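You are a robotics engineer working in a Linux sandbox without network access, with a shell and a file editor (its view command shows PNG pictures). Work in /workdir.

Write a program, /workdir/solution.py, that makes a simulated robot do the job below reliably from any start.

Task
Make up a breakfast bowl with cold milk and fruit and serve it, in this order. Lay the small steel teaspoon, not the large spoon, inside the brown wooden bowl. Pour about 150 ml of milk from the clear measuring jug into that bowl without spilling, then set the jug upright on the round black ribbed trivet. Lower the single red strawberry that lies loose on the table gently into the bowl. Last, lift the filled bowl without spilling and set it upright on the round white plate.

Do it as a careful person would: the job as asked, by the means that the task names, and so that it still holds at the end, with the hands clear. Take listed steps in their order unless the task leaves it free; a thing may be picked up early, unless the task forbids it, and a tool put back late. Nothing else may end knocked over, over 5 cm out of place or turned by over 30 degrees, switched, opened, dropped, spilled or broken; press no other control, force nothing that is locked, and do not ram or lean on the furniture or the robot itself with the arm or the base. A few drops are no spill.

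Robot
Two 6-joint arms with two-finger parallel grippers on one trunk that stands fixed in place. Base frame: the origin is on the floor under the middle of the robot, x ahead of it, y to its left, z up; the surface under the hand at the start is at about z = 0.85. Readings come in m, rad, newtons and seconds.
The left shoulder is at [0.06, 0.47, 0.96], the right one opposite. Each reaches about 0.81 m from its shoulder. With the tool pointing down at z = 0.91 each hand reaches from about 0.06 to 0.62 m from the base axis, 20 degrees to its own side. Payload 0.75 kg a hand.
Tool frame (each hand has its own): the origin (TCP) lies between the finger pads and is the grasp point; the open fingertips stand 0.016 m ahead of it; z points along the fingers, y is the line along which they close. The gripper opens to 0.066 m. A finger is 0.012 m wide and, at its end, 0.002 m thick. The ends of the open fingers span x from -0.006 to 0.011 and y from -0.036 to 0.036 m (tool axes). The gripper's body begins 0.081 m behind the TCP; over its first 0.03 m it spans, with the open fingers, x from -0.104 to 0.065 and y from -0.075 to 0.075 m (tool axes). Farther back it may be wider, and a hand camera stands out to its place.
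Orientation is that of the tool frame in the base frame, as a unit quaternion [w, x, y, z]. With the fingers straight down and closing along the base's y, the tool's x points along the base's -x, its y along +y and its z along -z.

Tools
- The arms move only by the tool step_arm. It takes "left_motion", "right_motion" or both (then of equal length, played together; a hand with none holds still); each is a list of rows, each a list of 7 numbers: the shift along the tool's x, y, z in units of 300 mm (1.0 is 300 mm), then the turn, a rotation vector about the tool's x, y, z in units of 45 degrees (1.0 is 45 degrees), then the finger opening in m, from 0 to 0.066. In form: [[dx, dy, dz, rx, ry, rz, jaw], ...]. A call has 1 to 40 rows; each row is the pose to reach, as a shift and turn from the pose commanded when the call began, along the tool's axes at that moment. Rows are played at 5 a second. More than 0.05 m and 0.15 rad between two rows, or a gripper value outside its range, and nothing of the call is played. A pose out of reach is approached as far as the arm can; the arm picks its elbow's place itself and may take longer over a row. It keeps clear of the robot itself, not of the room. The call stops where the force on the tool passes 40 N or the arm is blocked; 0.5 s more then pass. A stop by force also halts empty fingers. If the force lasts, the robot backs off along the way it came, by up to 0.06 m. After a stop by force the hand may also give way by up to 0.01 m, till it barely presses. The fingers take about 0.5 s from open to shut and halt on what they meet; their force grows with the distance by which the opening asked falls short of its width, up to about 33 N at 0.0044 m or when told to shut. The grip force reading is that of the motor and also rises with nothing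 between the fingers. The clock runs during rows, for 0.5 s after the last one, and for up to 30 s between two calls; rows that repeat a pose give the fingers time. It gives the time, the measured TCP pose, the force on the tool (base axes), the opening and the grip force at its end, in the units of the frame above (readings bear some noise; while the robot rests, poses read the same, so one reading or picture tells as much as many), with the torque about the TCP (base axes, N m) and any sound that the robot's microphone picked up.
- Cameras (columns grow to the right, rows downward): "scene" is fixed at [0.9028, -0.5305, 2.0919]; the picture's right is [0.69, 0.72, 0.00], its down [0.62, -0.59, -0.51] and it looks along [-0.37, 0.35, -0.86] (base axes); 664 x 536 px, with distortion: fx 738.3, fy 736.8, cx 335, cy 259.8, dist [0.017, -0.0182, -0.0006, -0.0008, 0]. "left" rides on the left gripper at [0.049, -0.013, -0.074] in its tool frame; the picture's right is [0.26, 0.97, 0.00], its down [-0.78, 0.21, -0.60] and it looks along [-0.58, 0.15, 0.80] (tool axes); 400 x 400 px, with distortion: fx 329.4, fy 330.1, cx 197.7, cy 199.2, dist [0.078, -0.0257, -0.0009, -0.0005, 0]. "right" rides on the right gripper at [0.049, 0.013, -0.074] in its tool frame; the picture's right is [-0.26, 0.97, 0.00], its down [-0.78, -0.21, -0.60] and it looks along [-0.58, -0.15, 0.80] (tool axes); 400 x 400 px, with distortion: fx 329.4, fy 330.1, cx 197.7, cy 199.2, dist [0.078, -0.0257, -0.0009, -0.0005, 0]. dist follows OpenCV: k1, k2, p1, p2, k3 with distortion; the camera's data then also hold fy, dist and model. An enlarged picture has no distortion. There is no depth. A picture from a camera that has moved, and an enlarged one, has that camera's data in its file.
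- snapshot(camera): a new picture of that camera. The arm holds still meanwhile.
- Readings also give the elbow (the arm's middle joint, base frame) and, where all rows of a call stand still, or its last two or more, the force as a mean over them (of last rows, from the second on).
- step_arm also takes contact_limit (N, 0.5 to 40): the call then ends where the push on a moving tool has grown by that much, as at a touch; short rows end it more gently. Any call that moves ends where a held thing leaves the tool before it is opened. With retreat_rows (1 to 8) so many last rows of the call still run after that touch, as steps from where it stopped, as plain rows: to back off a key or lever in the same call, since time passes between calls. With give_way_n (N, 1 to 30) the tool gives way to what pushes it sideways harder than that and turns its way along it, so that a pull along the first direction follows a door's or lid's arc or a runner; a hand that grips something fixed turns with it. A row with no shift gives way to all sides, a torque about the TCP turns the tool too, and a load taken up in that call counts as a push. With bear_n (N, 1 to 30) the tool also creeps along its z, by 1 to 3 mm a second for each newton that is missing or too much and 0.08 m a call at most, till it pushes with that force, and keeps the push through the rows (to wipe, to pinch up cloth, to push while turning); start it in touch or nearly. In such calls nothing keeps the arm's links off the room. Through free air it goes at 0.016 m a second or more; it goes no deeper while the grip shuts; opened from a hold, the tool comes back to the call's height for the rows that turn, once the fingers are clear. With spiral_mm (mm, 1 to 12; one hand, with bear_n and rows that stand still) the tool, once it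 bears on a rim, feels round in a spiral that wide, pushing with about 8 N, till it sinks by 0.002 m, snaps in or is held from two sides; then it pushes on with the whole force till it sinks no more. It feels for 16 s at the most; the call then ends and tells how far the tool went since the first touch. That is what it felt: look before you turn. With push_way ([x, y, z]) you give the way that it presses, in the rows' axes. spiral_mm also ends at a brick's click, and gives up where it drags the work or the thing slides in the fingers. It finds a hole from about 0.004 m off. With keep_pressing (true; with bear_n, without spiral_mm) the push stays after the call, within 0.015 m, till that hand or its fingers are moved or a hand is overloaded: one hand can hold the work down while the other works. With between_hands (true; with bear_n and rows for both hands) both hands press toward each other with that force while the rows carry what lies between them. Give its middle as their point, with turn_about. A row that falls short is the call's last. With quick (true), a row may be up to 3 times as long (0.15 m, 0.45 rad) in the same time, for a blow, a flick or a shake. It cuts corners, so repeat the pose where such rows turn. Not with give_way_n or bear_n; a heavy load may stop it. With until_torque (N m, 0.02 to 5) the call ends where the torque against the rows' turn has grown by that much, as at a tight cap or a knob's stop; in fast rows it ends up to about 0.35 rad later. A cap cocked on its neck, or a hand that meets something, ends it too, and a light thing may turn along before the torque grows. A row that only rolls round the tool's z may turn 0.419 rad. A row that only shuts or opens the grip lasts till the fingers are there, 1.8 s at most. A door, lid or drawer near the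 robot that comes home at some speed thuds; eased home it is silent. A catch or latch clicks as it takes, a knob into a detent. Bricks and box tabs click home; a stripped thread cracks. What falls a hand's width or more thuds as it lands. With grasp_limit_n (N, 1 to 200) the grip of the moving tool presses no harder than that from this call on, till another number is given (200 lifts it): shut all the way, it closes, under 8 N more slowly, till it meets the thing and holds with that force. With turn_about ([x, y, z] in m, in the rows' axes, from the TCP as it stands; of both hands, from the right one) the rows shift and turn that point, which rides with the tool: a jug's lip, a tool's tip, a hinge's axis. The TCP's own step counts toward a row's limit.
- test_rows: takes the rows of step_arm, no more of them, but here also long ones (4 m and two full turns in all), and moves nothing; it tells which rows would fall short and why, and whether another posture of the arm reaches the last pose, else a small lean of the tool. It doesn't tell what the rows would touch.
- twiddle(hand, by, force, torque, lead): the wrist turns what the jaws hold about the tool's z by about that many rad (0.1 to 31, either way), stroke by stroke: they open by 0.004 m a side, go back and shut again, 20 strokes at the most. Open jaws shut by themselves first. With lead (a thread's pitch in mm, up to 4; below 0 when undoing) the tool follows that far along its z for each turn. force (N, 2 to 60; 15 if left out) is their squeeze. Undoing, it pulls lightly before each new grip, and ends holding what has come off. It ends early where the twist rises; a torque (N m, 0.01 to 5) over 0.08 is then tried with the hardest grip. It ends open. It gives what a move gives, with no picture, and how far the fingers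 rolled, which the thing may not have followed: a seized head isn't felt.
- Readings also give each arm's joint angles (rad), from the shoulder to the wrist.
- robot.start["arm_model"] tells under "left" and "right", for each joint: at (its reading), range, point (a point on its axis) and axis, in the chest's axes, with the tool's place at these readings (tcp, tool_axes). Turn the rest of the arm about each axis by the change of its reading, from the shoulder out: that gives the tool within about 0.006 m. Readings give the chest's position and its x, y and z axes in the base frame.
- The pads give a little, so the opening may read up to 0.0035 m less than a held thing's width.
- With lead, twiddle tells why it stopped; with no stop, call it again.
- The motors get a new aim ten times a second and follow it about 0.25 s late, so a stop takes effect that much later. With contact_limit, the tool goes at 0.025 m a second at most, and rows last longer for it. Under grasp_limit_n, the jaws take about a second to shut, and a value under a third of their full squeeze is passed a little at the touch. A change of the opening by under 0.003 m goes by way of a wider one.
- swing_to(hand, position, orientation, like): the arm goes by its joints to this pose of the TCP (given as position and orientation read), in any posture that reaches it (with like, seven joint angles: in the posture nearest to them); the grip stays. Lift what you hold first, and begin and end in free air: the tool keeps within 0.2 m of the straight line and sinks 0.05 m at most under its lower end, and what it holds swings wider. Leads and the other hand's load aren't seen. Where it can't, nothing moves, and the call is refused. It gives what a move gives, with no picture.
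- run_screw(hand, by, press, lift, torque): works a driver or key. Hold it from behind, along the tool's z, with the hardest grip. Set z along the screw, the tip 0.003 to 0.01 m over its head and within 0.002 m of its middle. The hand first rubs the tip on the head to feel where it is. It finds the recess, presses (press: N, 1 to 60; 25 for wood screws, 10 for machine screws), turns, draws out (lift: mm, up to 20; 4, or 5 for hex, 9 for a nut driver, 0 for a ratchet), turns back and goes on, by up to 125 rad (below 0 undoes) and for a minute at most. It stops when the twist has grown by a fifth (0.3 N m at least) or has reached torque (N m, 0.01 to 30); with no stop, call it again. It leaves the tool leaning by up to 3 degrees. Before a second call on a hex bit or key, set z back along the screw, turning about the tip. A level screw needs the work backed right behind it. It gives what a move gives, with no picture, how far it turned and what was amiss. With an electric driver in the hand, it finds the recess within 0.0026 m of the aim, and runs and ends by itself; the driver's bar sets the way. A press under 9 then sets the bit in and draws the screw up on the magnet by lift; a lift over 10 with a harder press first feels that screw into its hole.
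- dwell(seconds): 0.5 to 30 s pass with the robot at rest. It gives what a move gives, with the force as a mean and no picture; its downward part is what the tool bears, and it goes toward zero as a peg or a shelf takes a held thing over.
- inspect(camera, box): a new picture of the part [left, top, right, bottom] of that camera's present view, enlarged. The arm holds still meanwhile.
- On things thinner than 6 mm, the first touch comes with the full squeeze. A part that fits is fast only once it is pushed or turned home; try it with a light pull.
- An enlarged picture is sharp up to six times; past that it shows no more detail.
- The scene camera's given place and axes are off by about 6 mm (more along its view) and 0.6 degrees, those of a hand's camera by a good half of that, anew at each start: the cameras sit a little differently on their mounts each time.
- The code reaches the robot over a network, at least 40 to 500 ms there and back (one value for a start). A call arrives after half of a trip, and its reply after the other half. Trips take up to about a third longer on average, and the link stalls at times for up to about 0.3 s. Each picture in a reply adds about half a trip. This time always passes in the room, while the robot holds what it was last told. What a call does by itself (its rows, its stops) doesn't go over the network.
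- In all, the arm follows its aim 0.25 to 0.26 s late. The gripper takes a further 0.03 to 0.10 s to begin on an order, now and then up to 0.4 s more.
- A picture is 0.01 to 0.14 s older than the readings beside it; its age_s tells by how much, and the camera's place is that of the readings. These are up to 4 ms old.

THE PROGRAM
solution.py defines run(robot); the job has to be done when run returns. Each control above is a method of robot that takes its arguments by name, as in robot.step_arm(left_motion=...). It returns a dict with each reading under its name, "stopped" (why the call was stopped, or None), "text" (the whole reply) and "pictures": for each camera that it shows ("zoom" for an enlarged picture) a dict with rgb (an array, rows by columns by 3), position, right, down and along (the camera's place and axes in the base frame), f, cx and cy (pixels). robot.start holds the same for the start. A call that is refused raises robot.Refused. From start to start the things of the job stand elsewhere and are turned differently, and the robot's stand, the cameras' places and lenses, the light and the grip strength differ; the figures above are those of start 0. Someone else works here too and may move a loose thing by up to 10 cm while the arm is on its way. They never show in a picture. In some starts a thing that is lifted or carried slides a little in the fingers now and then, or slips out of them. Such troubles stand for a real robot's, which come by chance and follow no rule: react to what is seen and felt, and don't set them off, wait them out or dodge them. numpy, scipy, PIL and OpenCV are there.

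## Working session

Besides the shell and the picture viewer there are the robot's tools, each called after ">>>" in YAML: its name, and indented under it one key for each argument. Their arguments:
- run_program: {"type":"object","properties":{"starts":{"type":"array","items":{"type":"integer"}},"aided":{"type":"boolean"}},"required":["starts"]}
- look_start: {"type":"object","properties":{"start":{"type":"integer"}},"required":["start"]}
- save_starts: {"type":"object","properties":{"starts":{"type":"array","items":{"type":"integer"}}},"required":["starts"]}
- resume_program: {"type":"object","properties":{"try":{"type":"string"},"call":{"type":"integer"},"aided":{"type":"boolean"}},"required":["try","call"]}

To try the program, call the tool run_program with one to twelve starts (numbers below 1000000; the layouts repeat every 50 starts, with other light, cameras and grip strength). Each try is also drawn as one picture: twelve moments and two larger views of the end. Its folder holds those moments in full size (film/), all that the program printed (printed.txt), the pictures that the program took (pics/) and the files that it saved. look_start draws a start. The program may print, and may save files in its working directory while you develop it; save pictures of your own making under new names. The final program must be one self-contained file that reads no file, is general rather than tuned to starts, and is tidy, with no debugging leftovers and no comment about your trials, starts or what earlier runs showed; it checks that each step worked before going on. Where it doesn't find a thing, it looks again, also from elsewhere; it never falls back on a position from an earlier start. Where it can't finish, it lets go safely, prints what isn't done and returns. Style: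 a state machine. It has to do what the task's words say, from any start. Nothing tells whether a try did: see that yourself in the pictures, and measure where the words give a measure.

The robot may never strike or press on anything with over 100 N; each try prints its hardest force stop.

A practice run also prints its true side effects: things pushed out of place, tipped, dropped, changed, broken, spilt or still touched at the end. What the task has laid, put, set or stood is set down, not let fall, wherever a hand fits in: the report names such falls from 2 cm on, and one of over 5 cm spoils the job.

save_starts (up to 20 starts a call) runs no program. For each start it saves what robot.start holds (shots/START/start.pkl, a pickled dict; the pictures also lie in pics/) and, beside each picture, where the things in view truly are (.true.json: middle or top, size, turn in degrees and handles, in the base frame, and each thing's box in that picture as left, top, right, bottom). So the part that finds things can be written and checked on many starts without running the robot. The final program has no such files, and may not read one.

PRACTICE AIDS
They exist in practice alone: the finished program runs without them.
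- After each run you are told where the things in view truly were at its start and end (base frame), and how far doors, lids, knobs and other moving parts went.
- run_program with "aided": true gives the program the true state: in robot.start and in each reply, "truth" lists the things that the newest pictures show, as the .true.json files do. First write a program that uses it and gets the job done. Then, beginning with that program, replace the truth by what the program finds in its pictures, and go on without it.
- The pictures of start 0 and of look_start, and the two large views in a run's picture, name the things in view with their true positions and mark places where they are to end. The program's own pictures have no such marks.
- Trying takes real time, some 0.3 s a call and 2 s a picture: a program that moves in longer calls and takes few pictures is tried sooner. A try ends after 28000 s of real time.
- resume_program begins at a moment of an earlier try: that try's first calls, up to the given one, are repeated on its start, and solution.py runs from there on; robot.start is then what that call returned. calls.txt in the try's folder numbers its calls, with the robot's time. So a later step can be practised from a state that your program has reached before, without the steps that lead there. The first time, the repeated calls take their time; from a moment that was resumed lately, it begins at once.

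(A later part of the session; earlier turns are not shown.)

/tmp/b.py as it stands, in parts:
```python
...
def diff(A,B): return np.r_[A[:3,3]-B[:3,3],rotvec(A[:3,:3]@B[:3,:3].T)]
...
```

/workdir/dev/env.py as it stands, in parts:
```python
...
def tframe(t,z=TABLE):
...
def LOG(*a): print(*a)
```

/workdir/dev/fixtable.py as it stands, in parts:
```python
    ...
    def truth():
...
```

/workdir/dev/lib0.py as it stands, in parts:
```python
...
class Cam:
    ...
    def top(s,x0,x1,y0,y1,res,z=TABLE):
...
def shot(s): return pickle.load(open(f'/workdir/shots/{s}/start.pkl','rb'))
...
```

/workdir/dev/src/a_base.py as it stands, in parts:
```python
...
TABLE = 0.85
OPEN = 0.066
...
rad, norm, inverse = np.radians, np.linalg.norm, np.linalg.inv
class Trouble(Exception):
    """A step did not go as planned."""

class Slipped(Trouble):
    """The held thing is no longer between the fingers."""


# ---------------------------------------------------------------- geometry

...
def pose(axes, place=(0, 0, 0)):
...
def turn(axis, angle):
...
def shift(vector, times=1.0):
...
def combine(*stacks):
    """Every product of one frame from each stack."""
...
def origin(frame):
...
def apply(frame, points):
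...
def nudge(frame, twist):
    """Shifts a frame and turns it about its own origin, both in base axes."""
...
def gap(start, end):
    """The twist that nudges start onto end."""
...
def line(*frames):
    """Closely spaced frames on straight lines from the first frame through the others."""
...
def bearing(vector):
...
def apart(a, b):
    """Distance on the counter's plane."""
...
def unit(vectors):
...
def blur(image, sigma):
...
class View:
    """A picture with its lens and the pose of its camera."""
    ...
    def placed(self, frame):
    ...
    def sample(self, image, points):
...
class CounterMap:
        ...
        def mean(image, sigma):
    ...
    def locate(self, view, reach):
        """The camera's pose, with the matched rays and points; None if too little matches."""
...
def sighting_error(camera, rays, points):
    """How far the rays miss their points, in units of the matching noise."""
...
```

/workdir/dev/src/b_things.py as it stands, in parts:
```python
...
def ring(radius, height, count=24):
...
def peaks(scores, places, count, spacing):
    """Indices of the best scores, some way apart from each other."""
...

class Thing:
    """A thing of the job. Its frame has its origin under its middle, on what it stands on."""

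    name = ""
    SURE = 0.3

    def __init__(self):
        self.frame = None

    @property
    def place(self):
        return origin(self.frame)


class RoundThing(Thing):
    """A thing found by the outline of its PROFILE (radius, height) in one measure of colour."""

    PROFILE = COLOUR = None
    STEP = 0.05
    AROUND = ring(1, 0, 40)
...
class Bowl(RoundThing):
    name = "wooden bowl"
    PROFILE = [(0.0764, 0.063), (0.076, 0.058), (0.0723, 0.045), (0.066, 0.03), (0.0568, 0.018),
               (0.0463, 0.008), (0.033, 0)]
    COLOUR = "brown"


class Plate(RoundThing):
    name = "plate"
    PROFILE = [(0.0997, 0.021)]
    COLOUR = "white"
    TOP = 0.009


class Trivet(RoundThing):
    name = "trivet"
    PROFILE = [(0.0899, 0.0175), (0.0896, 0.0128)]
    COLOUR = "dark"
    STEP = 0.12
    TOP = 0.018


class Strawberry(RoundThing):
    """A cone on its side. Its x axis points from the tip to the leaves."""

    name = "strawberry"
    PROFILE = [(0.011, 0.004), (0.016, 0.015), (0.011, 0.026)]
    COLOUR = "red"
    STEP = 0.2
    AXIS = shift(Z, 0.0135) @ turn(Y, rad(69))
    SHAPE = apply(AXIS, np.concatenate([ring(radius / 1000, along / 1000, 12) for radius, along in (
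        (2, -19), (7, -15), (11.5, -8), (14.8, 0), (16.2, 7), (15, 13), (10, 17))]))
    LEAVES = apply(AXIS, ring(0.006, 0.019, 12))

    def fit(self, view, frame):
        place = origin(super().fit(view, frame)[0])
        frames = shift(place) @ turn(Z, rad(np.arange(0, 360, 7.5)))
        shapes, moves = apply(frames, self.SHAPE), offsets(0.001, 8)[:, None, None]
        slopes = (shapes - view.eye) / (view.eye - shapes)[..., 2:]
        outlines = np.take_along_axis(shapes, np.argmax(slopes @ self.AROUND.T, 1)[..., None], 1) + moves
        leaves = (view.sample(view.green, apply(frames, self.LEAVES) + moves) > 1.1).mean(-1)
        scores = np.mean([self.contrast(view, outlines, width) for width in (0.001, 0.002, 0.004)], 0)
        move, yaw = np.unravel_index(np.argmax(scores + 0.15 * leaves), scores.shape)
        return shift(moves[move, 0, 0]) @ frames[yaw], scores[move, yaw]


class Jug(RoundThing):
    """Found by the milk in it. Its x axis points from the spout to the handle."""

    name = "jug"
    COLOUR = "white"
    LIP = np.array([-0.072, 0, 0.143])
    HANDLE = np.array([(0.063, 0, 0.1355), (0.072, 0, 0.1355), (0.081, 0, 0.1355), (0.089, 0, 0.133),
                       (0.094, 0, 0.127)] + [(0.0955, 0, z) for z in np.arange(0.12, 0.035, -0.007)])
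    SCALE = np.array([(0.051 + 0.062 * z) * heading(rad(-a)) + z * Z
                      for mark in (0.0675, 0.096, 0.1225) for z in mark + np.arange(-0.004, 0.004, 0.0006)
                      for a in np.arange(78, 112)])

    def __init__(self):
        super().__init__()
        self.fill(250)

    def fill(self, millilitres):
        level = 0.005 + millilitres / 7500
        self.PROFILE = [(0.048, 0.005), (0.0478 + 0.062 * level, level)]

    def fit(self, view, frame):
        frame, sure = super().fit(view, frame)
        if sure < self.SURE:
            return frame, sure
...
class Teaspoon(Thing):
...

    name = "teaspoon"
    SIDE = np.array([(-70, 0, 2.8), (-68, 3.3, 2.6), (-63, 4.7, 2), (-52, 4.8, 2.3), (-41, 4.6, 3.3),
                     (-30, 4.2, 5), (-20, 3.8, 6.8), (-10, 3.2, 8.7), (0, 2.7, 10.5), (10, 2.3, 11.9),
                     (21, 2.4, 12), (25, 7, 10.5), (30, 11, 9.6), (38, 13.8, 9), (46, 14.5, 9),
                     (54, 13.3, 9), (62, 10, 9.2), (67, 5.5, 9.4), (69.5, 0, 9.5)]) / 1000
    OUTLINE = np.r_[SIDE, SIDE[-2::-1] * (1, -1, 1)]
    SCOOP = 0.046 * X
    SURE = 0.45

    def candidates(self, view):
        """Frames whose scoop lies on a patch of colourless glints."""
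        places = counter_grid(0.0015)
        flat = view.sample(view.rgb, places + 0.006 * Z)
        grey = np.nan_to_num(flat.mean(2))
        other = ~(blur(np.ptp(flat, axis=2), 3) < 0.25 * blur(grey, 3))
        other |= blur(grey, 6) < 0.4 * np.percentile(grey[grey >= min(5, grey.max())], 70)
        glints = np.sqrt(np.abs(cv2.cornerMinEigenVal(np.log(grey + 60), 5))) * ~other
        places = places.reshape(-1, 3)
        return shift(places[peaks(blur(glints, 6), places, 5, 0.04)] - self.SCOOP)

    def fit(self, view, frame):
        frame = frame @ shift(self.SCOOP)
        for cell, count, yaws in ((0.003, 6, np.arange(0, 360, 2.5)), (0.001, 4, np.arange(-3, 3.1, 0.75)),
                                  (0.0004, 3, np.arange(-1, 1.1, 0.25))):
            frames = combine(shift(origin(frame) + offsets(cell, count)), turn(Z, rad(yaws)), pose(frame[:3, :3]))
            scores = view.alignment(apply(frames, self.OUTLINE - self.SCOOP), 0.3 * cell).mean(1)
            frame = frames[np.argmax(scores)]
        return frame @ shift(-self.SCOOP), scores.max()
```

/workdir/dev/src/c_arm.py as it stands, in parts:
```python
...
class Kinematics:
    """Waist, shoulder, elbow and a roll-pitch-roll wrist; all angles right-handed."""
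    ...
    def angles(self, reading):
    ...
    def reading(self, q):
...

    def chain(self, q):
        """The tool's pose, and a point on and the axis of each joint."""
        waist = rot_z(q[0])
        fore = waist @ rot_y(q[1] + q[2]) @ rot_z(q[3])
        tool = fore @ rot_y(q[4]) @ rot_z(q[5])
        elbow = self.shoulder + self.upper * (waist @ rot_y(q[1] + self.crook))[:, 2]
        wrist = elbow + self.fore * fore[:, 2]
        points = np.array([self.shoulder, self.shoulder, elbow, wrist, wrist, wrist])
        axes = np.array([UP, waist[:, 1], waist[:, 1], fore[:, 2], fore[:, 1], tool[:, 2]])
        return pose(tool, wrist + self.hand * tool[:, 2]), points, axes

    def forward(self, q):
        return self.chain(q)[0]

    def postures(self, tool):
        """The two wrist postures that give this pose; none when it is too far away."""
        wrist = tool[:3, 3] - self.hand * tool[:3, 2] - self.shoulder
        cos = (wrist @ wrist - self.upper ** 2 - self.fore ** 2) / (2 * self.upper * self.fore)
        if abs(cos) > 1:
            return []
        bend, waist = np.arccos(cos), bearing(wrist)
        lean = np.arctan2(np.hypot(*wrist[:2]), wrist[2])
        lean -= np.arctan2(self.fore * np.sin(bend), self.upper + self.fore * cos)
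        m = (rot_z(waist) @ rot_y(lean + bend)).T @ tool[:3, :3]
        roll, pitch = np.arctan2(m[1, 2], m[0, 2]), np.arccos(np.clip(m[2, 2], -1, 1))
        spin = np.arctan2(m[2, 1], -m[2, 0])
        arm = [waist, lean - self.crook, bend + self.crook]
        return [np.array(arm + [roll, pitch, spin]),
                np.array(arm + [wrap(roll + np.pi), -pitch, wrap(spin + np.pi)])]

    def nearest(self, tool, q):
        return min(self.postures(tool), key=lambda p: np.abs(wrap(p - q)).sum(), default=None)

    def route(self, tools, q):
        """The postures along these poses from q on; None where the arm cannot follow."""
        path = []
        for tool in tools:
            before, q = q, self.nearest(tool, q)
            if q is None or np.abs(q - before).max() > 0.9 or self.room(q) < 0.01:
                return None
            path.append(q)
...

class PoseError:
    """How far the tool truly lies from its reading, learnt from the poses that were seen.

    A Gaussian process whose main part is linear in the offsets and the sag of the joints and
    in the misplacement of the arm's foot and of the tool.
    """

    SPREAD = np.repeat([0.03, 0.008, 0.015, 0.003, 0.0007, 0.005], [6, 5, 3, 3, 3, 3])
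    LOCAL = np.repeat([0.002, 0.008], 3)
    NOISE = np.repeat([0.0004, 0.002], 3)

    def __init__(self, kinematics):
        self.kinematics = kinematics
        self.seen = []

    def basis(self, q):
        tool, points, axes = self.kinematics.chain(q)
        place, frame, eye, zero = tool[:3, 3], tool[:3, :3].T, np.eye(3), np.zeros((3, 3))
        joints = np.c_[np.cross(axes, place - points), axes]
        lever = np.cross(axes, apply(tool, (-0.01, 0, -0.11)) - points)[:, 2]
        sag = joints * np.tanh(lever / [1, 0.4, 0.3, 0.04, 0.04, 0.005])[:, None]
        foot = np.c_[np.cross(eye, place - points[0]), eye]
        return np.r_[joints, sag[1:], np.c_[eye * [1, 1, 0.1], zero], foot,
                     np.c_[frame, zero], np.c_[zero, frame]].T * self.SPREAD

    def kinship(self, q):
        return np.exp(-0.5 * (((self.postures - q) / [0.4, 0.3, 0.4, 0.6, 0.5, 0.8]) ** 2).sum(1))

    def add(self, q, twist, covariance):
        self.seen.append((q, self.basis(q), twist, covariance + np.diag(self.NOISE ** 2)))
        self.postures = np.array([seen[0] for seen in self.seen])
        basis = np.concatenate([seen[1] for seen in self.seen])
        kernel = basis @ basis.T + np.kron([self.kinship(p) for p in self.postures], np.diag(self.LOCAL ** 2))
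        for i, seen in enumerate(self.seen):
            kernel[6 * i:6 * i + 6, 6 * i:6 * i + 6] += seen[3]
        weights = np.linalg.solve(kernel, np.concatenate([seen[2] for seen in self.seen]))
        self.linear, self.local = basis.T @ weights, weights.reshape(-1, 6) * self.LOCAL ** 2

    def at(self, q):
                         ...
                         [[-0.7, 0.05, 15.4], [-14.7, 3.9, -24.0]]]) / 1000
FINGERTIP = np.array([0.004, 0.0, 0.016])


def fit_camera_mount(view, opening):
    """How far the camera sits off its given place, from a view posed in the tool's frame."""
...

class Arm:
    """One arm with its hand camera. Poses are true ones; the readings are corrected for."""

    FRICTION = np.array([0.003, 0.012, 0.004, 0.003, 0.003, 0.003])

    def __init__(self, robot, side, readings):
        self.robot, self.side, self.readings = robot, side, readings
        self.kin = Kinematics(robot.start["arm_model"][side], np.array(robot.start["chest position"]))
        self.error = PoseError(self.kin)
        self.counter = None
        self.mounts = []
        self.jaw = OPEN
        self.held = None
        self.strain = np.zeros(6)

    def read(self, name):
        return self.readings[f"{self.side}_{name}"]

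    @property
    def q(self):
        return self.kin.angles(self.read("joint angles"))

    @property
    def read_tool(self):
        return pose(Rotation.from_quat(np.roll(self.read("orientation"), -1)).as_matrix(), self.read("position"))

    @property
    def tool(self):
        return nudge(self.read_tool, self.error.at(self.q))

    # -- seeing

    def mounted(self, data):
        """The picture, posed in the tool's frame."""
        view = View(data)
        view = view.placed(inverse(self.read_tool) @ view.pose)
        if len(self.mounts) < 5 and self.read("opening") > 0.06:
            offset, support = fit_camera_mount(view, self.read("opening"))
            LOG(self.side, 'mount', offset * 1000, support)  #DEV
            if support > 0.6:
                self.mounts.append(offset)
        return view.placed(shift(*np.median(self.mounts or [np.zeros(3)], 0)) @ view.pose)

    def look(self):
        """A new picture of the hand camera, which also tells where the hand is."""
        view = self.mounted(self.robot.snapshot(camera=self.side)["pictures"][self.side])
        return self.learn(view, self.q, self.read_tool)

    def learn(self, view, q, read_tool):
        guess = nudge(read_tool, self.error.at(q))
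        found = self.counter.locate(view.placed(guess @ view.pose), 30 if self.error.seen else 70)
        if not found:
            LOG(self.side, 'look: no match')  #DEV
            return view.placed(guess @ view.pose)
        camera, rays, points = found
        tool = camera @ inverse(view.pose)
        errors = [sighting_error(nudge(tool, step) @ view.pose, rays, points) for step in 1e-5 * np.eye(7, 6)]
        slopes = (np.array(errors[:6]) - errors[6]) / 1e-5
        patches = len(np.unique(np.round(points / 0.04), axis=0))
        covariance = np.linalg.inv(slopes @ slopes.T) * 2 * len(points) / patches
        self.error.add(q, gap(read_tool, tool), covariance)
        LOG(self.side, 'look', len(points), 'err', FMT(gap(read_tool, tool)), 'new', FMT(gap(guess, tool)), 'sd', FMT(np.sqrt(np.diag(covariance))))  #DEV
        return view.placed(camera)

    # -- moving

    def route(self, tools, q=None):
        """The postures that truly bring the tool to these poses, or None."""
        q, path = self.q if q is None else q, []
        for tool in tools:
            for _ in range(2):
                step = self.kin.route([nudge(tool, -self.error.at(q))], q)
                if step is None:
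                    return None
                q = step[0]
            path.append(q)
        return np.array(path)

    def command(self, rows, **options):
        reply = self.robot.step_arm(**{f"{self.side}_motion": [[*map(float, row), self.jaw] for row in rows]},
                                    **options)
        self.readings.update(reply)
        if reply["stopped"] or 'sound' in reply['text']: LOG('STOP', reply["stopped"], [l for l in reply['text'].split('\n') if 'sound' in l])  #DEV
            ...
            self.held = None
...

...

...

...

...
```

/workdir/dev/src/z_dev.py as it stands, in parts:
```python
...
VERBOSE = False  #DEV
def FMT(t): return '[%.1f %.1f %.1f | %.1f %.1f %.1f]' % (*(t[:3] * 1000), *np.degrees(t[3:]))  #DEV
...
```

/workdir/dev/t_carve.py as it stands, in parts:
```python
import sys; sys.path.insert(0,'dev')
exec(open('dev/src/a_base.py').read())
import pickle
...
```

```bash
cd /workdir && python3 - <<'E'
s=open('dev/src/c_arm.py').read()
i=s.index('    def chain(self, q):'); j=s.index('class PoseError')
s=s[:i]+'''    def chain(self, q):
        """The tool's pose, and a point on and the axis of each joint."""
        q = np.moveaxis(q, -1, 0)
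        waist = shift(self.shoulder) @ turn(Z, q[0])
        elbow = waist @ turn(Y, q[1] + self.crook) @ shift(Z, self.upper)
        wrist = elbow @ turn(Y, q[2] - self.crook) @ shift(Z, self.fore) @ turn(Z, q[3])
        tool = wrist @ turn(Y, q[4]) @ turn(Z, q[5]) @ shift(Z, self.hand)
        frames = np.stack([waist, waist, elbow, wrist, wrist, tool @ shift(Z, -self.hand)], -3)
        return tool, origin(frames), np.einsum("...jab,jb->...ja", frames[..., :3, :3], [Z, Y, Y, Z, Y, Z])

    def forward(self, q):
        return self.chain(q)[0]

    def reach(self, wrist):
        """The first three angles that bring the wrist to this point, or as near as can be."""
        wrist = wrist - self.shoulder
        cos = ((wrist ** 2).sum(-1) - self.upper ** 2 - self.fore ** 2) / (2 * self.upper * self.fore)
        bend = np.arccos(np.clip(cos, -1, 1))
        lean = np.arctan2(apart(wrist, 0), wrist[..., 2])
        lean -= np.arctan2(self.fore * np.sin(bend), self.upper + self.fore * np.cos(bend))
        return [bearing(wrist), lean - self.crook, bend + self.crook]

    def solve(self, tool, branch):
        """The posture for this pose whose wrist is pitched to the side given by branch, 1 or -1."""
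        arm = self.reach(apply(tool, -self.hand * Z))
        m = np.swapaxes(turn(Z, arm[0]) @ turn(Y, arm[1] + arm[2]), -1, -2) @ tool
        wrist = [bearing(branch * m[..., 2]), branch * np.arccos(np.clip(m[..., 2, 2], -1, 1)),
                 bearing(branch * m[..., 2, :2] * (-1, 1))]
        return np.stack(arm + wrist, -1)

    def raised(self, q, heights):
        """Postures like q with the wrist higher by each of these heights."""
        wrist = self.chain(q)[1][-1] - self.shoulder
        higher = wrist + np.outer(heights, Z)
        higher[:, :2] *= np.minimum(np.sqrt(np.maximum(max(norm(wrist), 0.56) ** 2 - higher[:, 2:] ** 2, 0.01))
                                    / apart(wrist, 0), 1)
        return np.c_[np.stack(self.reach(higher + self.shoulder), 1), np.tile(q[3:], (len(higher), 1))]

    def room(self, path):
        """The least angle along a path to a joint's end, a straight elbow or a straight wrist."""
        ends = np.minimum(path - self.limits[:, 0], self.limits[:, 1] - path).min(-1)
        room = np.min([ends, (path[..., 2] - self.crook) / 2 - 0.1, np.abs(path[..., 4]) - 0.15], 0).min(-1)
        return np.where(np.abs(np.diff(path, axis=-2)).max((-1, -2), initial=0) < 1.2, room, -1)


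'''+s[j:]
i=s.index('    def basis(self, q):'); j=s.index('    def add(self, q, twist')
s=s[:i]+'''    def basis(self, q):
        tool, points, axes = self.kinematics.chain(q)
        levers, frame = origin(tool)[..., None, :] - points, np.swapaxes(tool[..., :3, :3], -1, -2)
        zero = np.zeros_like(frame)
        eye, swept = zero + np.eye(3), np.cross(axes, levers)
        load = np.cross(axes, apply(tool, np.array([[-0.01, 0, -0.11]])) - points)[..., 2]
        sag = np.tanh(load / [1, 0.4, 0.3, 0.04, 0.04, 0.005])[..., None]
        twists = np.block([[swept, axes], [swept * sag, axes * sag], [eye * (1, 1, 0.1), zero],
                           [np.cross(eye, levers[..., :1, :]), eye], [frame, zero], [zero, frame],
                           [eye * (origin(tool) - TABLE * Z)[..., None, :], zero]])
        return np.swapaxes(twists, -1, -2) * self.SPREAD

    def kinship(self, q):
        return np.exp(-0.5 * (((self.postures - q[..., None, :]) / [0.4, 0.3, 0.4, 0.6, 0.5, 0.8]) ** 2).sum(-1))

'''+s[j:]
s=s.replace("0.0007, 0.005], [6, 5, 3, 3, 3, 3])","0.0007, 0.005, 0.01], [6, 6, 3, 3, 3, 3, 3])")
s=s.replace("np.kron([self.kinship(p) for p in self.postures],","np.kron(self.kinship(self.postures),")
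s=s.replace("in the misplacement of the arm's foot and of the tool.","in the misplacement of the arm's foot, of the tool and of the scene camera.")
i=s.index('class Arm:')
s=s[:i]+'''class Arm:
    """One arm with its hand camera. Poses are true ones; the readings are corrected for."""

    FRICTION = np.array([0.003, 0.012, 0.004, 0.003, 0.003, 0.003])
    FINGER = np.array([(4, 2, 16)] + [(x, y, z) for half, y, z in ((10, 8, 0), (17, 16, -20), (30, 24, -55))
                                      for x in (-half, half)]) / 1000
    BODY = np.array([(x, y, z) for x in (-38, 33) for y in (-75, -38, 0, 38, 75) for z in (-78, -100)]
                    + [(x, y, z) for x, z in ((-113, -113), (-100, -96), (-70, -137), (62, -83), (50, -68))
                       for y in (-25, 25)]) / 1000

    def __init__(self, robot, side, readings):
        self.robot, self.side, self.readings = robot, side, readings
        self.kin = Kinematics(robot.start["arm_model"][side], np.array(robot.start["chest position"]))
        self.error = PoseError(self.kin)
        self.parked = np.array([0.7 * np.sign(self.kin.shoulder[1]), -0.3, 1.6, 0, 1.7, 0])
        self.counter = None
        self.mounts = []
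        self.jaw = OPEN
        self.strain = np.zeros(6)
        self.load = self.grip = None

    def read(self, name):
        return self.readings[f"{self.side}_{name}"]

    @property
    def q(self):
        return self.kin.angles(self.read("joint angles"))

    @property
    def read_tool(self):
        return pose(Rotation.from_quat(np.roll(self.read("orientation"), -1)).as_matrix(), self.read("position"))

    @property
    def tool(self):
        return nudge(self.read_tool, self.error.at(self.q))

    @property
    def carried(self):
        """The frame of the thing in the hand; grip is the tool's pose in that frame."""
        return self.tool @ inverse(self.grip)

    def hand(self, jaw):
        """Points on the hand, in the tool's frame."""
        finger = self.FINGER + jaw / 2 * Y
        return np.r_[finger, finger * (1, -1, 1), self.BODY]

    # -- seeing

    def mounted(self, data):
        """The picture, posed in the tool's frame."""
        view = View(data)
        view = view.placed(inverse(self.read_tool) @ view.pose)
        if len(self.mounts) < 5 and self.read("opening") > 0.06:
            offset, support = fit_camera_mount(view, self.read("opening"))
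            if support > 0.6:
                self.mounts.append(offset)
        return view.placed(shift(np.median(self.mounts or [np.zeros(3)], 0)) @ view.pose)

    def look(self):
        """A new picture of the hand camera, which also tells where the hand is."""
        reply = self.robot.snapshot(camera=self.side)
        view = self.mounted(reply["pictures"][self.side])
        self.learn(view, self.q, self.read_tool)
        KEEP(self.side, view.placed(self.tool @ view.pose), reply, self.tool)  #DEV
        return view.placed(self.tool @ view.pose)

    def learn(self, view, q, read_tool):
        guess = nudge(read_tool, self.error.at(q))
        found = self.counter.locate(view.placed(guess @ view.pose), 30 if self.error.seen else 70)
        if not found:
            LOG('  ', self.side, 'look: no match')  #DEV
            return
        camera, rays, points = found
        tool = camera @ inverse(view.pose)
        errors = [sighting_error(nudge(tool, step) @ view.pose, rays, points) for step in 1e-5 * np.eye(7, 6)]
        slopes = (np.array(errors[:6]) - errors[6]) / 1e-5
        patches = len(np.unique(np.round(points / 0.04), axis=0))
        covariance = inverse(slopes @ slopes.T) * 2 * len(points) / patches * (1 + (60 / len(points)) ** 2)
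        covariance[:3, :3] += np.eye(3) * (0.006 * norm(points.mean(0) - origin(tool))) ** 2
        self.error.add(q, gap(read_tool, tool), covariance)
        LOG('  ', self.side, 'look', len(points), 'err', FMT(gap(read_tool, tool)), 'new', FMT(gap(guess, tool)), 'sd', FMT(np.sqrt(np.diag(covariance))))  #DEV

    # -- moving

    def solve(self, tools, branch=None):
        """The postures that truly bring the tool to these poses."""
        branch = branch or np.sign(self.q[4])
        q = self.kin.solve(tools, branch)
        for _ in range(2):
            q = self.kin.solve(nudge(tools, -self.error.at(q)), branch)
        return q

    def note(self, reply):
        """Takes over the readings of a reply; False if the call was stopped."""
        self.readings.update(reply)
        if reply["stopped"] or 'sound' in reply['text']: LOG('STOP', reply["stopped"], [l for l in reply['text'].split('\\n') if 'sound' in l], self.read('contact_force'))  #DEV
        if reply["stopped"]:
            self.strain = np.zeros(6)
        if self.load and self.read("opening") < self.load.WIDTH[0]:
            name, self.load = self.load.name, None
            raise Trouble(f"the {name} slipped out of the fingers")
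        return not reply["stopped"]

    def command(self, rows, **options):
        motion = [[*map(float, row), self.jaw] for row in rows]
        return self.note(self.robot.step_arm(**{f"{self.side}_motion": motion}, **options))

    def play(self, path, speed=0.25):
        """Runs through the postures, easing in and out, each joint led by its friction."""
        path = np.r_[[self.q], path]
        tools = self.kin.forward(path)
        steps = gap(tools[:-1], tools[1:])
        cost = np.max([norm(steps[:, :3], axis=1), 0.35 * norm(steps[:, 3:], axis=1),
                       0.15 * np.abs(np.diff(path, axis=0)).max(1)], 0)
        least = np.maximum(norm(steps[:, :3], axis=1) / 0.16, norm(steps[:, 3:], axis=1) / 0.48)
        clock = np.r_[0, np.cumsum(np.maximum(cost / speed, least) + 1e-9)]
        phase = np.linspace(0, 1, int(clock[-1] * 5) + 4)
        times = clock[-1] * phase ** 2 * (3 - 2 * phase)
        path = np.stack([np.interp(times, clock, joint) for joint in path.T], 1)
        strains = [self.strain]
        for step in np.diff(path, axis=0):
            strains.append(np.clip(strains[-1] + 3 * step, -self.FRICTION, self.FRICTION))
        aims = self.kin.forward(path + strains - self.strain)
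        for first in range(0, len(aims) - 1, 40):
            rows = gap(np.eye(4), inverse(aims[first]) @ aims[first + 1:first + 41])
            if not self.command(rows / np.repeat([0.3, np.pi / 4], 3)):
                return False
        self.strain = np.clip(strains[-1] + path[-1] - self.q, -self.FRICTION, self.FRICTION)
        return True

    def follow(self, tools, speed=0.1):
        """Through these poses; False if it was stopped."""
        path = self.solve(tools)
        if self.kin.room(path) < -0.09:
            raise Trouble("a pose is out of reach")
        done = self.play(path, speed)
        if VERBOSE: LOG('      step', self.side, tools[-1][:3, 3], FMT(gap(tools[-1], self.tool)), self.read('contact_force'))  #DEV
        return done

    def miss(self, goal):
        twist = gap(self.tool, goal)
        return max(norm(twist[:3]), 0.1 * norm(twist[3:]))

    def move(self, goal, within=0.004, speed=0.1):
        """Straight to the goal, correcting until the tool is there."""
        pushed = 0
        while self.miss(goal) > within and pushed < 0.04:
            self.follow(line(self.tool, goal), speed)
            pushed += max(self.miss(goal), 0.006)
        if self.miss(goal) > within + 0.008:
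            raise Trouble("the arm is held up")

    def swing(self, q):
        """By the joints to the posture q."""
        tool = self.kin.forward(q)
        self.strain = np.zeros(6)
        return self.note(self.robot.swing_to(
            hand=self.side, position=origin(tool).tolist(), like=self.kin.reading(q),
            orientation=np.roll(Rotation.from_matrix(tool[:3, :3]).as_quat(), 1).tolist()))

    def set_jaw(self, opening, force=200):
        self.jaw, self.load = opening, None
        self.command(np.zeros((5 if opening else 10, 6)), grasp_limit_n=force)
        return self.read("opening")
'''
s=s.replace("FINGERTIP = np.array([0.004, 0.0, 0.016])\n","")
open('dev/src/c_arm.py','w').write(s)
s=open('dev/src/a_base.py').read()
s=s.replace('''class Slipped(Trouble):
    """The held thing is no longer between the fingers."""


''','')
open('dev/src/a_base.py','w').write(s)

s=open('dev/src/b_things.py').read()
s=s.replace('''class Thing:
    """A thing of the job. Its frame has its origin under its middle, on what it stands on."""

    name = ""
    SURE = 0.3
''','''def pinches(spots, leans, pad):
    """Tool poses that close along each spot's y, leaning about it, with this point of the pads on the spot."""
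    return combine(spots, turn(Y, rad(leans)), turn(Z, [0, np.pi]), turn(Y, np.pi), shift(pad, -1))


class Thing:
    """A thing of the job. Its frame has its origin under its middle, on what it stands on.

    In that frame: GRIPS are the tool poses to hold it by, HULL is points on its outside, and
    POSTS are upright tubes (top's middle, inner and outer radius) that the hands keep off.
    The jaws open to JAW for it, squeeze with FORCE and then read an opening within WIDTH.
    """

    name = ""
    GRIPS = HULL = POSTS = JAW = WIDTH = None
    FORCE = 200
    SPEED = 0.12
    SURE = 0.4
''')
s=s.replace('''        return origin(self.frame)

''','''        return origin(self.frame)

    @property
    def posts(self):
        posts = np.array(self.POSTS)
        return np.c_[apply(self.frame, posts[:, :3]), posts[:, 3:]]

''',1)
s=s.replace('''    COLOUR = "brown"
''','''    INSIDE = np.array([(0, 0.007), (0.03, 0.008), (0.0425, 0.013), (0.0525, 0.022), (0.061, 0.033),
                       (0.0665, 0.046), (0.0705, 0.063)])
    COLOUR = "brown"
    SURE = 0.3
    GRIPS = pinches(combine(turn(Z, rad(np.arange(0, 360, 15))), shift((0.072, 0, 0.055)), turn(Y, rad(13)),
                            turn(Z, rad(90))), [-20, 0, 20], (0.003, 0, 0.002))
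    HULL = np.concatenate([ring(*circle, 16) for circle in PROFILE[::2]])
    POSTS = [(0, 0, 0.012, 0, 0.042), (0, 0, 0.022, 0.044, 0.054), (0, 0, 0.038, 0.056, 0.064),
             (0, 0, 0.063, 0.066, 0.077)]
    JAW, WIDTH, SPEED = 0.03, (0.002, 0.014), 0.06

    def milk_scores(self, view, place, levels):
        """How well the edge of milk at each of these levels is seen against the wood."""
        radii = np.interp(levels, *self.INSIDE.T[::-1])
        edges = place + radii[:, None, None] * self.AROUND + levels[:, None, None] * Z
        sights = view.eye - edges
        seen = apart(edges + sights * (place[2] + 0.063 - edges[..., 2:]) / sights[..., 2:], place) < 0.066
        scores = 0
        for width in (0.001, 0.002, 0.004):
            step = view.sample(view.white, edges - width * self.AROUND)
            step -= view.sample(view.white, edges + width * self.AROUND)
            scores += (np.clip(np.nan_to_num(step) / 0.6, 0, 1) * seen).sum(1) / (seen.sum(1) + 8) / 3
        return scores

    def millilitres(self, level):
        levels = np.linspace(self.INSIDE[0, 1], level, 200)
        return 1e6 * np.pi * np.mean(np.interp(levels, *self.INSIDE.T[::-1]) ** 2) * (level - levels[0])
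''')
s=s.replace('''    TOP = 0.009
''','''    POSTS = [(0, 0, 0.022, 0, 0.1)]
    TOP = 0.009
''')
s=s.replace('''    TOP = 0.018
''','''    SURE = 0.35
    POSTS = [(0, 0, 0.018, 0, 0.09)]
    TOP = 0.018
''')
s=s.replace('''    LEAVES = apply(AXIS, ring(0.006, 0.019, 12))
''','''    LEAVES = apply(AXIS, ring(0.006, 0.019, 12))
    SURE = 0.28
    GRIPS = pinches(shift((0.006, 0, 0.0158)), [-35, -18, 0, 18, 35], (0.003, 0, 0.008))
    HULL = SHAPE[::5]
    POSTS = [(0, 0, 0.032, 0, 0.02)]
    JAW, WIDTH, FORCE = 0.052, (0.018, 0.042), 6
''')
s=s.replace('''                      for a in np.arange(78, 112)])
''','''                      for a in np.arange(78, 112)])
    GRIPS = pinches(shift((0.0955, 0, 0.1)) @ turn(Z, rad(90)), [-76, -64, -52, 52, 64, 76], (0.003, 0, 0))
    HULL = np.concatenate([ring(0.051 + 0.062 * z, z, 12) for z in np.linspace(0, 0.145, 5)] + [HANDLE[::4], [LIP]])
    POSTS = [(0, 0, 0.145, 0, 0.06), (-0.055, 0, 0.145, 0, 0.018), (0.085, 0, 0.14, 0, 0.017)]
    JAW, WIDTH, SPEED = 0.026, (0.005, 0.016), 0.07
''')
s=s.replace('''    SURE = 0.45
''','''    SURE = 0.5
    GRIPS = pinches(shift((-0.008, 0, 0.0095)), [-42, -30, -15, 0, 15, 30, 42], (0.004, 0, 0.0095))
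    HULL = OUTLINE[::2]
    POSTS = [(0.046, 0, 0.01, 0, 0.018)] + [(x, 0, z + 0.002, 0, 0.007) for x, _, z in SIDE[1:11]]
    JAW, WIDTH = 0.03, (0.0015, 0.013)
''')
s=s.replace("(0.001, 4, np.arange(-3, 3.1, 0.75))","(0.001, 6, np.arange(-4, 4.1, 0.8))")
s=s.replace('''        places = places.reshape(-1, 3)
        return shift(places[peaks(blur(glints, 6), places, 5, 0.04)] - self.SCOOP)''','''        places = places.reshape(-1, 3)
        return shift(sorted(places[peaks(blur(glints, 6), places, 5, 0.04)], key=norm) - self.SCOOP)''')
open('dev/src/b_things.py','w').write(s)
E
cat > dev/src/d_plan.py <<'E'


# ---------------------------------------------------------------- planning

APPROACH = 0.07
LIFT = 0.035
ALL_ROUND = turn(Z, rad(np.arange(0, 360, 15)))


def descents(frames, height):
    """For each frame, the way down onto it from that height."""
    return shift(Z, np.linspace(height, 0, 3)) @ frames[:, None]


def tipped(degrees):
    """The jug's frame when tipped so far, in a frame at the bowl whose x points toward the jug."""
    back = np.interp(degrees, [0, 30, 45, 60], [0.095, 0.05, 0.03, 0.02])
    high = np.interp(degrees, [0, 15, 30, 45, 60], [0.183, 0.173, 0.153, 0.126, 0.1])
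    return shift(X, back) @ shift(Z, high) @ turn(Y, -rad(degrees)) @ shift(-Jug.LIP)


def segment_distance(points, start, end):
    along, points = (end - start)[..., None, :], points - start[..., None, :]
    share = np.clip((points * along).sum(-1) / (along ** 2).sum(-1), 0, 1)
    return norm(points - share[..., None] * along, axis=-1)


class Planner:
    """Chooses grips, postures and ways that are in reach and keep clear of the other things.

    A stage is a stack of alternatives, each a short run of frames for the held thing.
    """

    def __init__(self, arms, things):
        self.arms, self.things = arms, things

    @staticmethod
    def limbs(tool, joints):
        """Points along the forearm and the back of the hand."""
        elbow, wrist, palm = joints[..., 2, :], joints[..., 3, :], apply(tool, -0.13 * Z)
        return np.concatenate([np.linspace(elbow, wrist, 7, axis=-2), np.linspace(wrist, palm, 3, axis=-2)], -2)

    def distance(self, points, arm, skip):
        """From the nearest of the points to anything but this arm and the things in skip."""
        other = self.arms[arm is self.arms[0]]
        tool, joints, _ = other.kin.chain(other.q)
        posts = [thing.posts for thing in self.things if thing.frame is not None and thing not in skip]
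        posts.append([(*point + 0.04 * Z, 0, 0.06) for point in self.limbs(tool, joints)[::2]])
        posts.append([(*apply(tool, -0.07 * Z) + 0.08 * Z, 0, 0.12), (*arm.kin.shoulder + 0.03 * Z, 0, 0.085)])
        least = np.inf
        for *top, inner, outer in np.concatenate(posts):
            radius, above = apart(points, top), points[..., 2] - top[2]
            beside = np.maximum(radius - outer, inner - radius) if inner else radius - outer
            outside = np.hypot(np.maximum(beside, 0), np.maximum(above, 0))
            least = np.minimum(least, outside + np.minimum(np.maximum(beside, above), 0))
        return least.min(-1)

    def clearance(self, arm, q, thing=None, grip=None, support=None):
        """The free space in each posture, about a hand that is empty, at a thing or gripping it."""
        tool, joints, _ = arm.kin.chain(q)
        tool = nudge(tool, arm.error.at(q))
        hand, limbs = apply(tool, arm.hand(thing.JAW if thing else OPEN)), self.limbs(tool, joints)
        lowest = (hand[..., -len(arm.BODY):, 2] if thing else hand[..., 2]).min(-1)
        gaps = [self.distance(hand, arm, [thing]), self.distance(limbs, arm, [thing]) - 0.035,
                lowest - TABLE, limbs[..., 2].min(-1) - TABLE - 0.04]
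        if grip is not None:
            load = apply(tool @ inverse(grip), thing.HULL)
            inside = [other for other in self.things if other.support is thing]
            gaps.append(self.distance(load, arm, [thing, support, *inside]))
            hand = np.concatenate([hand, load], -2)
        for link in (1, 2):
            gaps.append(segment_distance(hand, joints[..., link, :], joints[..., link + 1, :]).min(-1) - 0.035)
        return np.min(gaps, 0)

    def rate(self, arm, tools, branch, *held):
        """The postures for these runs of poses and how awkward each run is; infinite if impossible."""
        paths, cost = arm.kin.solve(tools, branch), np.full(len(tools), np.inf)
        hopeful = arm.kin.room(paths) > -0.101
        hopeful &= norm(apply(tools, -arm.kin.hand * Z) - arm.kin.shoulder, axis=-1).max(1) < 0.62
        if hopeful.any():
            paths[hopeful] = arm.solve(tools[hopeful], branch)
            room, free = arm.kin.room(paths[hopeful]), self.clearance(arm, paths[hopeful], *held).min(1)
            awkward = np.maximum(1 - room / 0.25, 0) ** 2 + 3 * np.maximum(1 - free / 0.025, 0) ** 2
            cost[hopeful] = np.where((room > 0) & (free > 0.002), awkward, np.inf)
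        return paths, cost

    def carry(self, arm, thing, grip, q, start, end):
        """Postures that take a thing from one frame to another, level and low where that can be."""
        spin = gap(start, end)[5]
        share = np.linspace(0, 1, 25)
        aside = np.cross(Z, unit(origin(end) - origin(start)))
        ways = [(2 * rise + abs(bulge) + 0.03 * abs(yaw), rise, bulge, yaw) for rise in (0, 0.02, 0.06, 0.1)
                for bulge in (0, 0.04, -0.04, 0.09, -0.09, 0.15, -0.15) for yaw in (spin, spin - np.copysign(2 * np.pi, spin))]
        runs = []
        for _, rise, bulge, yaw in ways:
            rest = gap(start, turn(Z, -yaw) @ end)[3:]
            places = np.linspace(origin(start), origin(end), 25) + np.outer(np.sin(np.pi * share), bulge * aside)
            places[:, 2] = places[:, 2].max() + rise
            across = shift(places) @ turn(Z, share * yaw) @ turn(rest, share) @ pose(start[:3, :3])
            runs.append(np.r_[shift(origin(across[0]) - origin(start), share[3::5]) @ start, across,
                              shift(origin(across[-1]) - origin(end), share[20::-5]) @ end])
        paths, cost = self.rate(arm, np.array(runs) @ grip, np.sign(q[4]), thing, grip)
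        cost += [3 * way[0] for way in ways]
        return paths[np.argmin(cost)], cost.min()

    def deliver(self, arm, thing, grip, q, start, stage, support):
        """The best alternative of a stage: its cost, its frames, the way there and its first posture."""
        paths, cost = self.rate(arm, stage @ grip, np.sign(q[4]), thing, grip, support)
        cost += 0.05 * np.abs(paths[:, 0] - q).sum(1)
        best = (np.inf, None, None, None)
        for count, i in enumerate(np.argsort(cost)[:8]):
            if cost[i] >= best[0] or count > 2 and np.isfinite(best[0]):
                break
            way, effort = self.carry(arm, thing, grip, q, start, stage[i, 0])
            best = min(best, (cost[i] + effort, stage[i], way, paths[i, 0]), key=lambda plan: plan[0])
        return best

    def take(self, thing, stages):
        """The arm, grip and posture to start from that best serve all the (stage, support) to come."""
        grips, frame = thing.GRIPS, thing.frame
        lifted = shift(Z, LIFT) @ frame
        tools = np.stack([frame @ grips @ shift(Z, -APPROACH), frame @ grips, lifted @ grips], 1)
        choices = []
        for arm in self.arms:
            for branch in (1, -1):
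                paths, cost = self.rate(arm, tools, branch, thing)
                cost += 1 + grips[:, 2, 2]
                for i in np.flatnonzero(np.isfinite(cost)):
                    hope, q = cost[i], paths[i, -1]
                    for stage, support in stages:
                        postures, costs = self.rate(arm, stage @ grips[i], branch, thing, grips[i], support)
                        costs += 0.05 * np.abs(postures[:, 0] - q).sum(1)
                        hope, q = hope + costs.min(), postures[np.argmin(costs), 0]
                    choices.append((hope, cost[i], arm, grips[i], paths[i]))
        best = (np.inf, None, None, None)
        for count, (hope, cost, arm, grip, path) in enumerate(sorted(choices, key=lambda choice: choice[0])):
            if hope >= best[0] or count > 3 and np.isfinite(best[0]):
                break
            start, q = lifted, path[-1]
            for stage, support in stages:
                effort, frames, _, q = self.deliver(arm, thing, grip, q, start, stage, support)
                cost += effort
                if frames is None:
                    break
                start = frames[0]
            best = min(best, (cost, arm, grip, path[0]), key=lambda plan: plan[0])
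        return best

    def transit(self, arm, goal):
        """Postures up, across and down that take the empty hand to the posture goal."""
        needed = min(0.04, self.clearance(arm, np.array([arm.q, goal])).min() - 0.004)
        ways = []
        for height in np.arange(0.95, 1.41, 0.05):
            up, down = (arm.kin.raised(q, np.linspace(0, max(height - arm.kin.chain(q)[1][-1, 2], 0), 8))
                        for q in (arm.q, goal))
            way = up, np.linspace(up[-1], down[-1], 40), down[::-1]
            free = [self.clearance(arm, part) for part in way]
            spare = min(np.concatenate(free).min() - needed, free[1][4:-4].min() - 0.04)
            ways.append((min(spare, 0) - 0.01 * height, way))
        return max(ways, key=lambda way: way[0])[1]

    def vantage(self, arm, target, shunned=None):
        """A posture whose camera looks at the target, if possible not from the shunned direction."""
        above = turn(Y, rad(201)) @ shift((0.08, 0, -0.24))
        tools = combine(shift(target), ALL_ROUND[::2], turn(Y, rad([15, 30, 45])), ALL_ROUND[::2], above)
        paths, cost = self.rate(arm, tools[:, None], 1)
        sight = unit(apply(tools, np.array([0.049, 0, -0.074])) - target)
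        cost += 0.05 * np.abs(paths[:, 0, 3::2]).sum(1) - sight[:, 2]
        if shunned is not None:
            cost += 2 * np.maximum(sight @ shunned, -0.3)
        return paths[np.argmin(cost), 0] if np.isfinite(cost.min()) else None
E
python3 - <<'E'
s=open('/workdir/dev/src/b_things.py').read()
s=s.replace("        self.frame = None\n","        self.frame = self.support = None\n")
open('/workdir/dev/src/b_things.py','w').write(s)
E
cat > dev/t_plan.py <<'E'
exec(open('/workdir/dev/env.py').read())
class Fake: pass
def world(s):
    r=Fake(); r.start=shot(s); st=dict(r.start); T=truth(s)
    arms=[Arm(r,k,st) for k in ('left','right')]
    for a in arms: st[a.side+'_joint angles']=a.kin.reading(a.parked)
    K={'teaspoon':Teaspoon,'wooden bowl':Bowl,'measuring jug':Jug,'trivet':Trivet,'strawberry':Strawberry,'side plate':Plate}
    th=[]
    for n,k in K.items(): t=k(); t.frame=tframe(T[n]); th.append(t)
    return arms,th,Planner(arms,th)
if __name__=='__main__':
  for s in range(*map(int,sys.argv[1:3])):
    arms,(sp,bo,ju,tr,sb,pl),P=world(s); out=[]
    def go(thing,stages):
        t0=time.time(); c,arm,G,q=P.take(thing,stages)
        if arm is None: out.append(f'{thing.name} NONE'); return
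        q=arm.solve(shift(Z,LIFT)@thing.frame@G,np.sign(q[4])); start=shift(Z,LIFT)@thing.frame; b=int(np.sign(q[4])); t1=time.time()-t0; h=[]
        for st,su in stages:
            e,fr,way,q=P.deliver(arm,thing,G,q,start,st,su); start=fr[0]; h.append(int(1000*((arm.kin.forward(way)@inverse(G))[:,2,3].max()-TABLE)))
        out.append('%s %s%d c%.1f lean%d h%s %.0fs'%(thing.name[:3],arm.side[0],b,c,np.degrees(np.arccos(-G[2,2]))+.1,h,t1)); thing.frame=fr[-1]; thing.support=su
    REST=shift((-.072,0,.066))@turn(Y,rad(27))@shift((.05,0,-.002))
    go(sp,[(descents(combine(shift(bo.place),ALL_ROUND,REST,turn(X,rad([0,-15,15]))),.08),bo)])
    go(ju,[(combine(shift(bo.place),ALL_ROUND)[:,None]@tipped(np.arange(0,80,13)),None),(descents(combine(shift(tr.place+tr.TOP*Z),ALL_ROUND),.03),tr)])
    side=combine(shift(bo.place+.01*Z),turn(Z,bearing(sp.frame[:3,0])),shift(Y,[-.028,.028]))
    go(sb,[(descents(combine(side,ALL_ROUND,turn(X,rad([0,-25,25]))),.08),bo)])
    go(bo,[(descents(combine(shift(pl.place+pl.TOP*Z),ALL_ROUND),.035),pl)])
    print(s,' | '.join(out),flush=True)
E
(python3 dev/t_plan.py 0 10 > /tmp/p1.txt 2>&1 & python3 dev/t_plan.py 10 20 > /tmp/p2.txt 2>&1; wait); cat /tmp/p1.txt /tmp/p2.txt
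```

```text
0 tea l1 c0.4 lean0 h[121] 1s | jug l1 c0.7 lean52 h[40, 48] 1s | strawberry NONE | woo r1 c0.2 lean13 h[44] 2s
1 tea l1 c1.5 lean15 h[121] 1s | jug l1 c1.3 lean52 h[40, 108] 2s | strawberry NONE | woo r1 c0.2 lean13 h[44] 2s
2 tea l1 c0.3 lean15 h[121] 1s | jug l1 c0.7 lean52 h[40, 48] 1s | strawberry NONE | woo r1 c0.2 lean13 h[44] 3s
3 tea r1 c0.2 lean15 h[121] 1s | jug l1 c0.8 lean52 h[40, 48] 0s | strawberry NONE | woo r1 c0.2 lean13 h[44] 2s
4 tea r1 c0.4 lean15 h[121] 1s | jug l1 c1.6 lean52 h[100, 48] 1s | strawberry NONE | woo r1 c0.2 lean13 h[44] 2s
5 tea l1 c0.3 lean15 h[121] 0s | jug l1 c0.7 lean52 h[40, 48] 1s | strawberry NONE | woo r1 c0.2 lean13 h[44] 2s
6 tea l1 c0.2 lean0 h[121] 0s | jug l-1 c2.4 lean64 h[40, 48] 2s | strawberry NONE | woo r1 c0.2 lean13 h[44] 2s
7 tea r1 c0.5 lean0 h[121] 1s | jug l-1 c0.9 lean64 h[40, 48] 3s | strawberry NONE | woo r1 c0.2 lean13 h[44] 3s
8 tea r1 c0.3 lean15 h[121] 1s | jug l1 c0.9 lean52 h[40, 48] 1s | strawberry NONE | woo r1 c0.3 lean13 h[64] 3s
9 tea r1 c0.3 lean15 h[121] 0s | jug l-1 c1.2 lean76 h[40, 48] 1s | strawberry NONE | woo r1 c0.2 lean13 h[44] 2s
10 tea l1 c0.2 lean0 h[121] 0s | jug l1 c0.8 lean52 h[40, 48] 3s | strawberry NONE | woo r1 c0.2 lean13 h[44] 2s
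11 tea r1 c0.8 lean15 h[121] 0s | jug l1 c1.1 lean76 h[40, 48] 0s | strawberry NONE | woo r1 c0.3 lean23 h[44] 2s
12 tea l1 c0.7 lean15 h[121] 1s | jug l1 c0.8 lean64 h[40, 48] 3s | strawberry NONE | woo r1 c0.2 lean13 h[44] 2s
13 tea l1 c0.3 lean15 h[121] 0s | jug l-1 c1.0 lean76 h[40, 48] 1s | strawberry NONE | woo r1 c0.2 lean13 h[44] 2s
14 tea l1 c0.8 lean15 h[121] 1s | jug l1 c0.9 lean52 h[40, 48] 1s | strawberry NONE | woo r1 c0.2 lean13 h[44] 2s
15 tea r1 c0.2 lean0 h[121] 0s | jug l1 c1.5 lean52 h[40, 108] 3s | strawberry NONE | woo r1 c0.2 lean13 h[44] 2s
16 tea l1 c0.5 lean15 h[121] 1s | jug l1 c0.8 lean52 h[40, 48] 1s | strawberry NONE | woo r1 c0.2 lean13 h[44] 3s
17 tea r1 c1.3 lean15 h[121] 0s | jug l1 c1.1 lean52 h[40, 108] 2s | strawberry NONE | woo r1 c0.2 lean13 h[44] 2s
18 tea l1 c0.4 lean15 h[121] 1s | jug l1 c0.9 lean52 h[40, 48] 2s | strawberry NONE | woo r1 c0.2 lean13 h[44] 2s
19 tea r1 c0.4 lean15 h[121] 1s | jug l1 c1.2 lean64 h[40, 48] 0s | strawberry NONE | woo r1 c0.2 lean13 h[44] 2s
```

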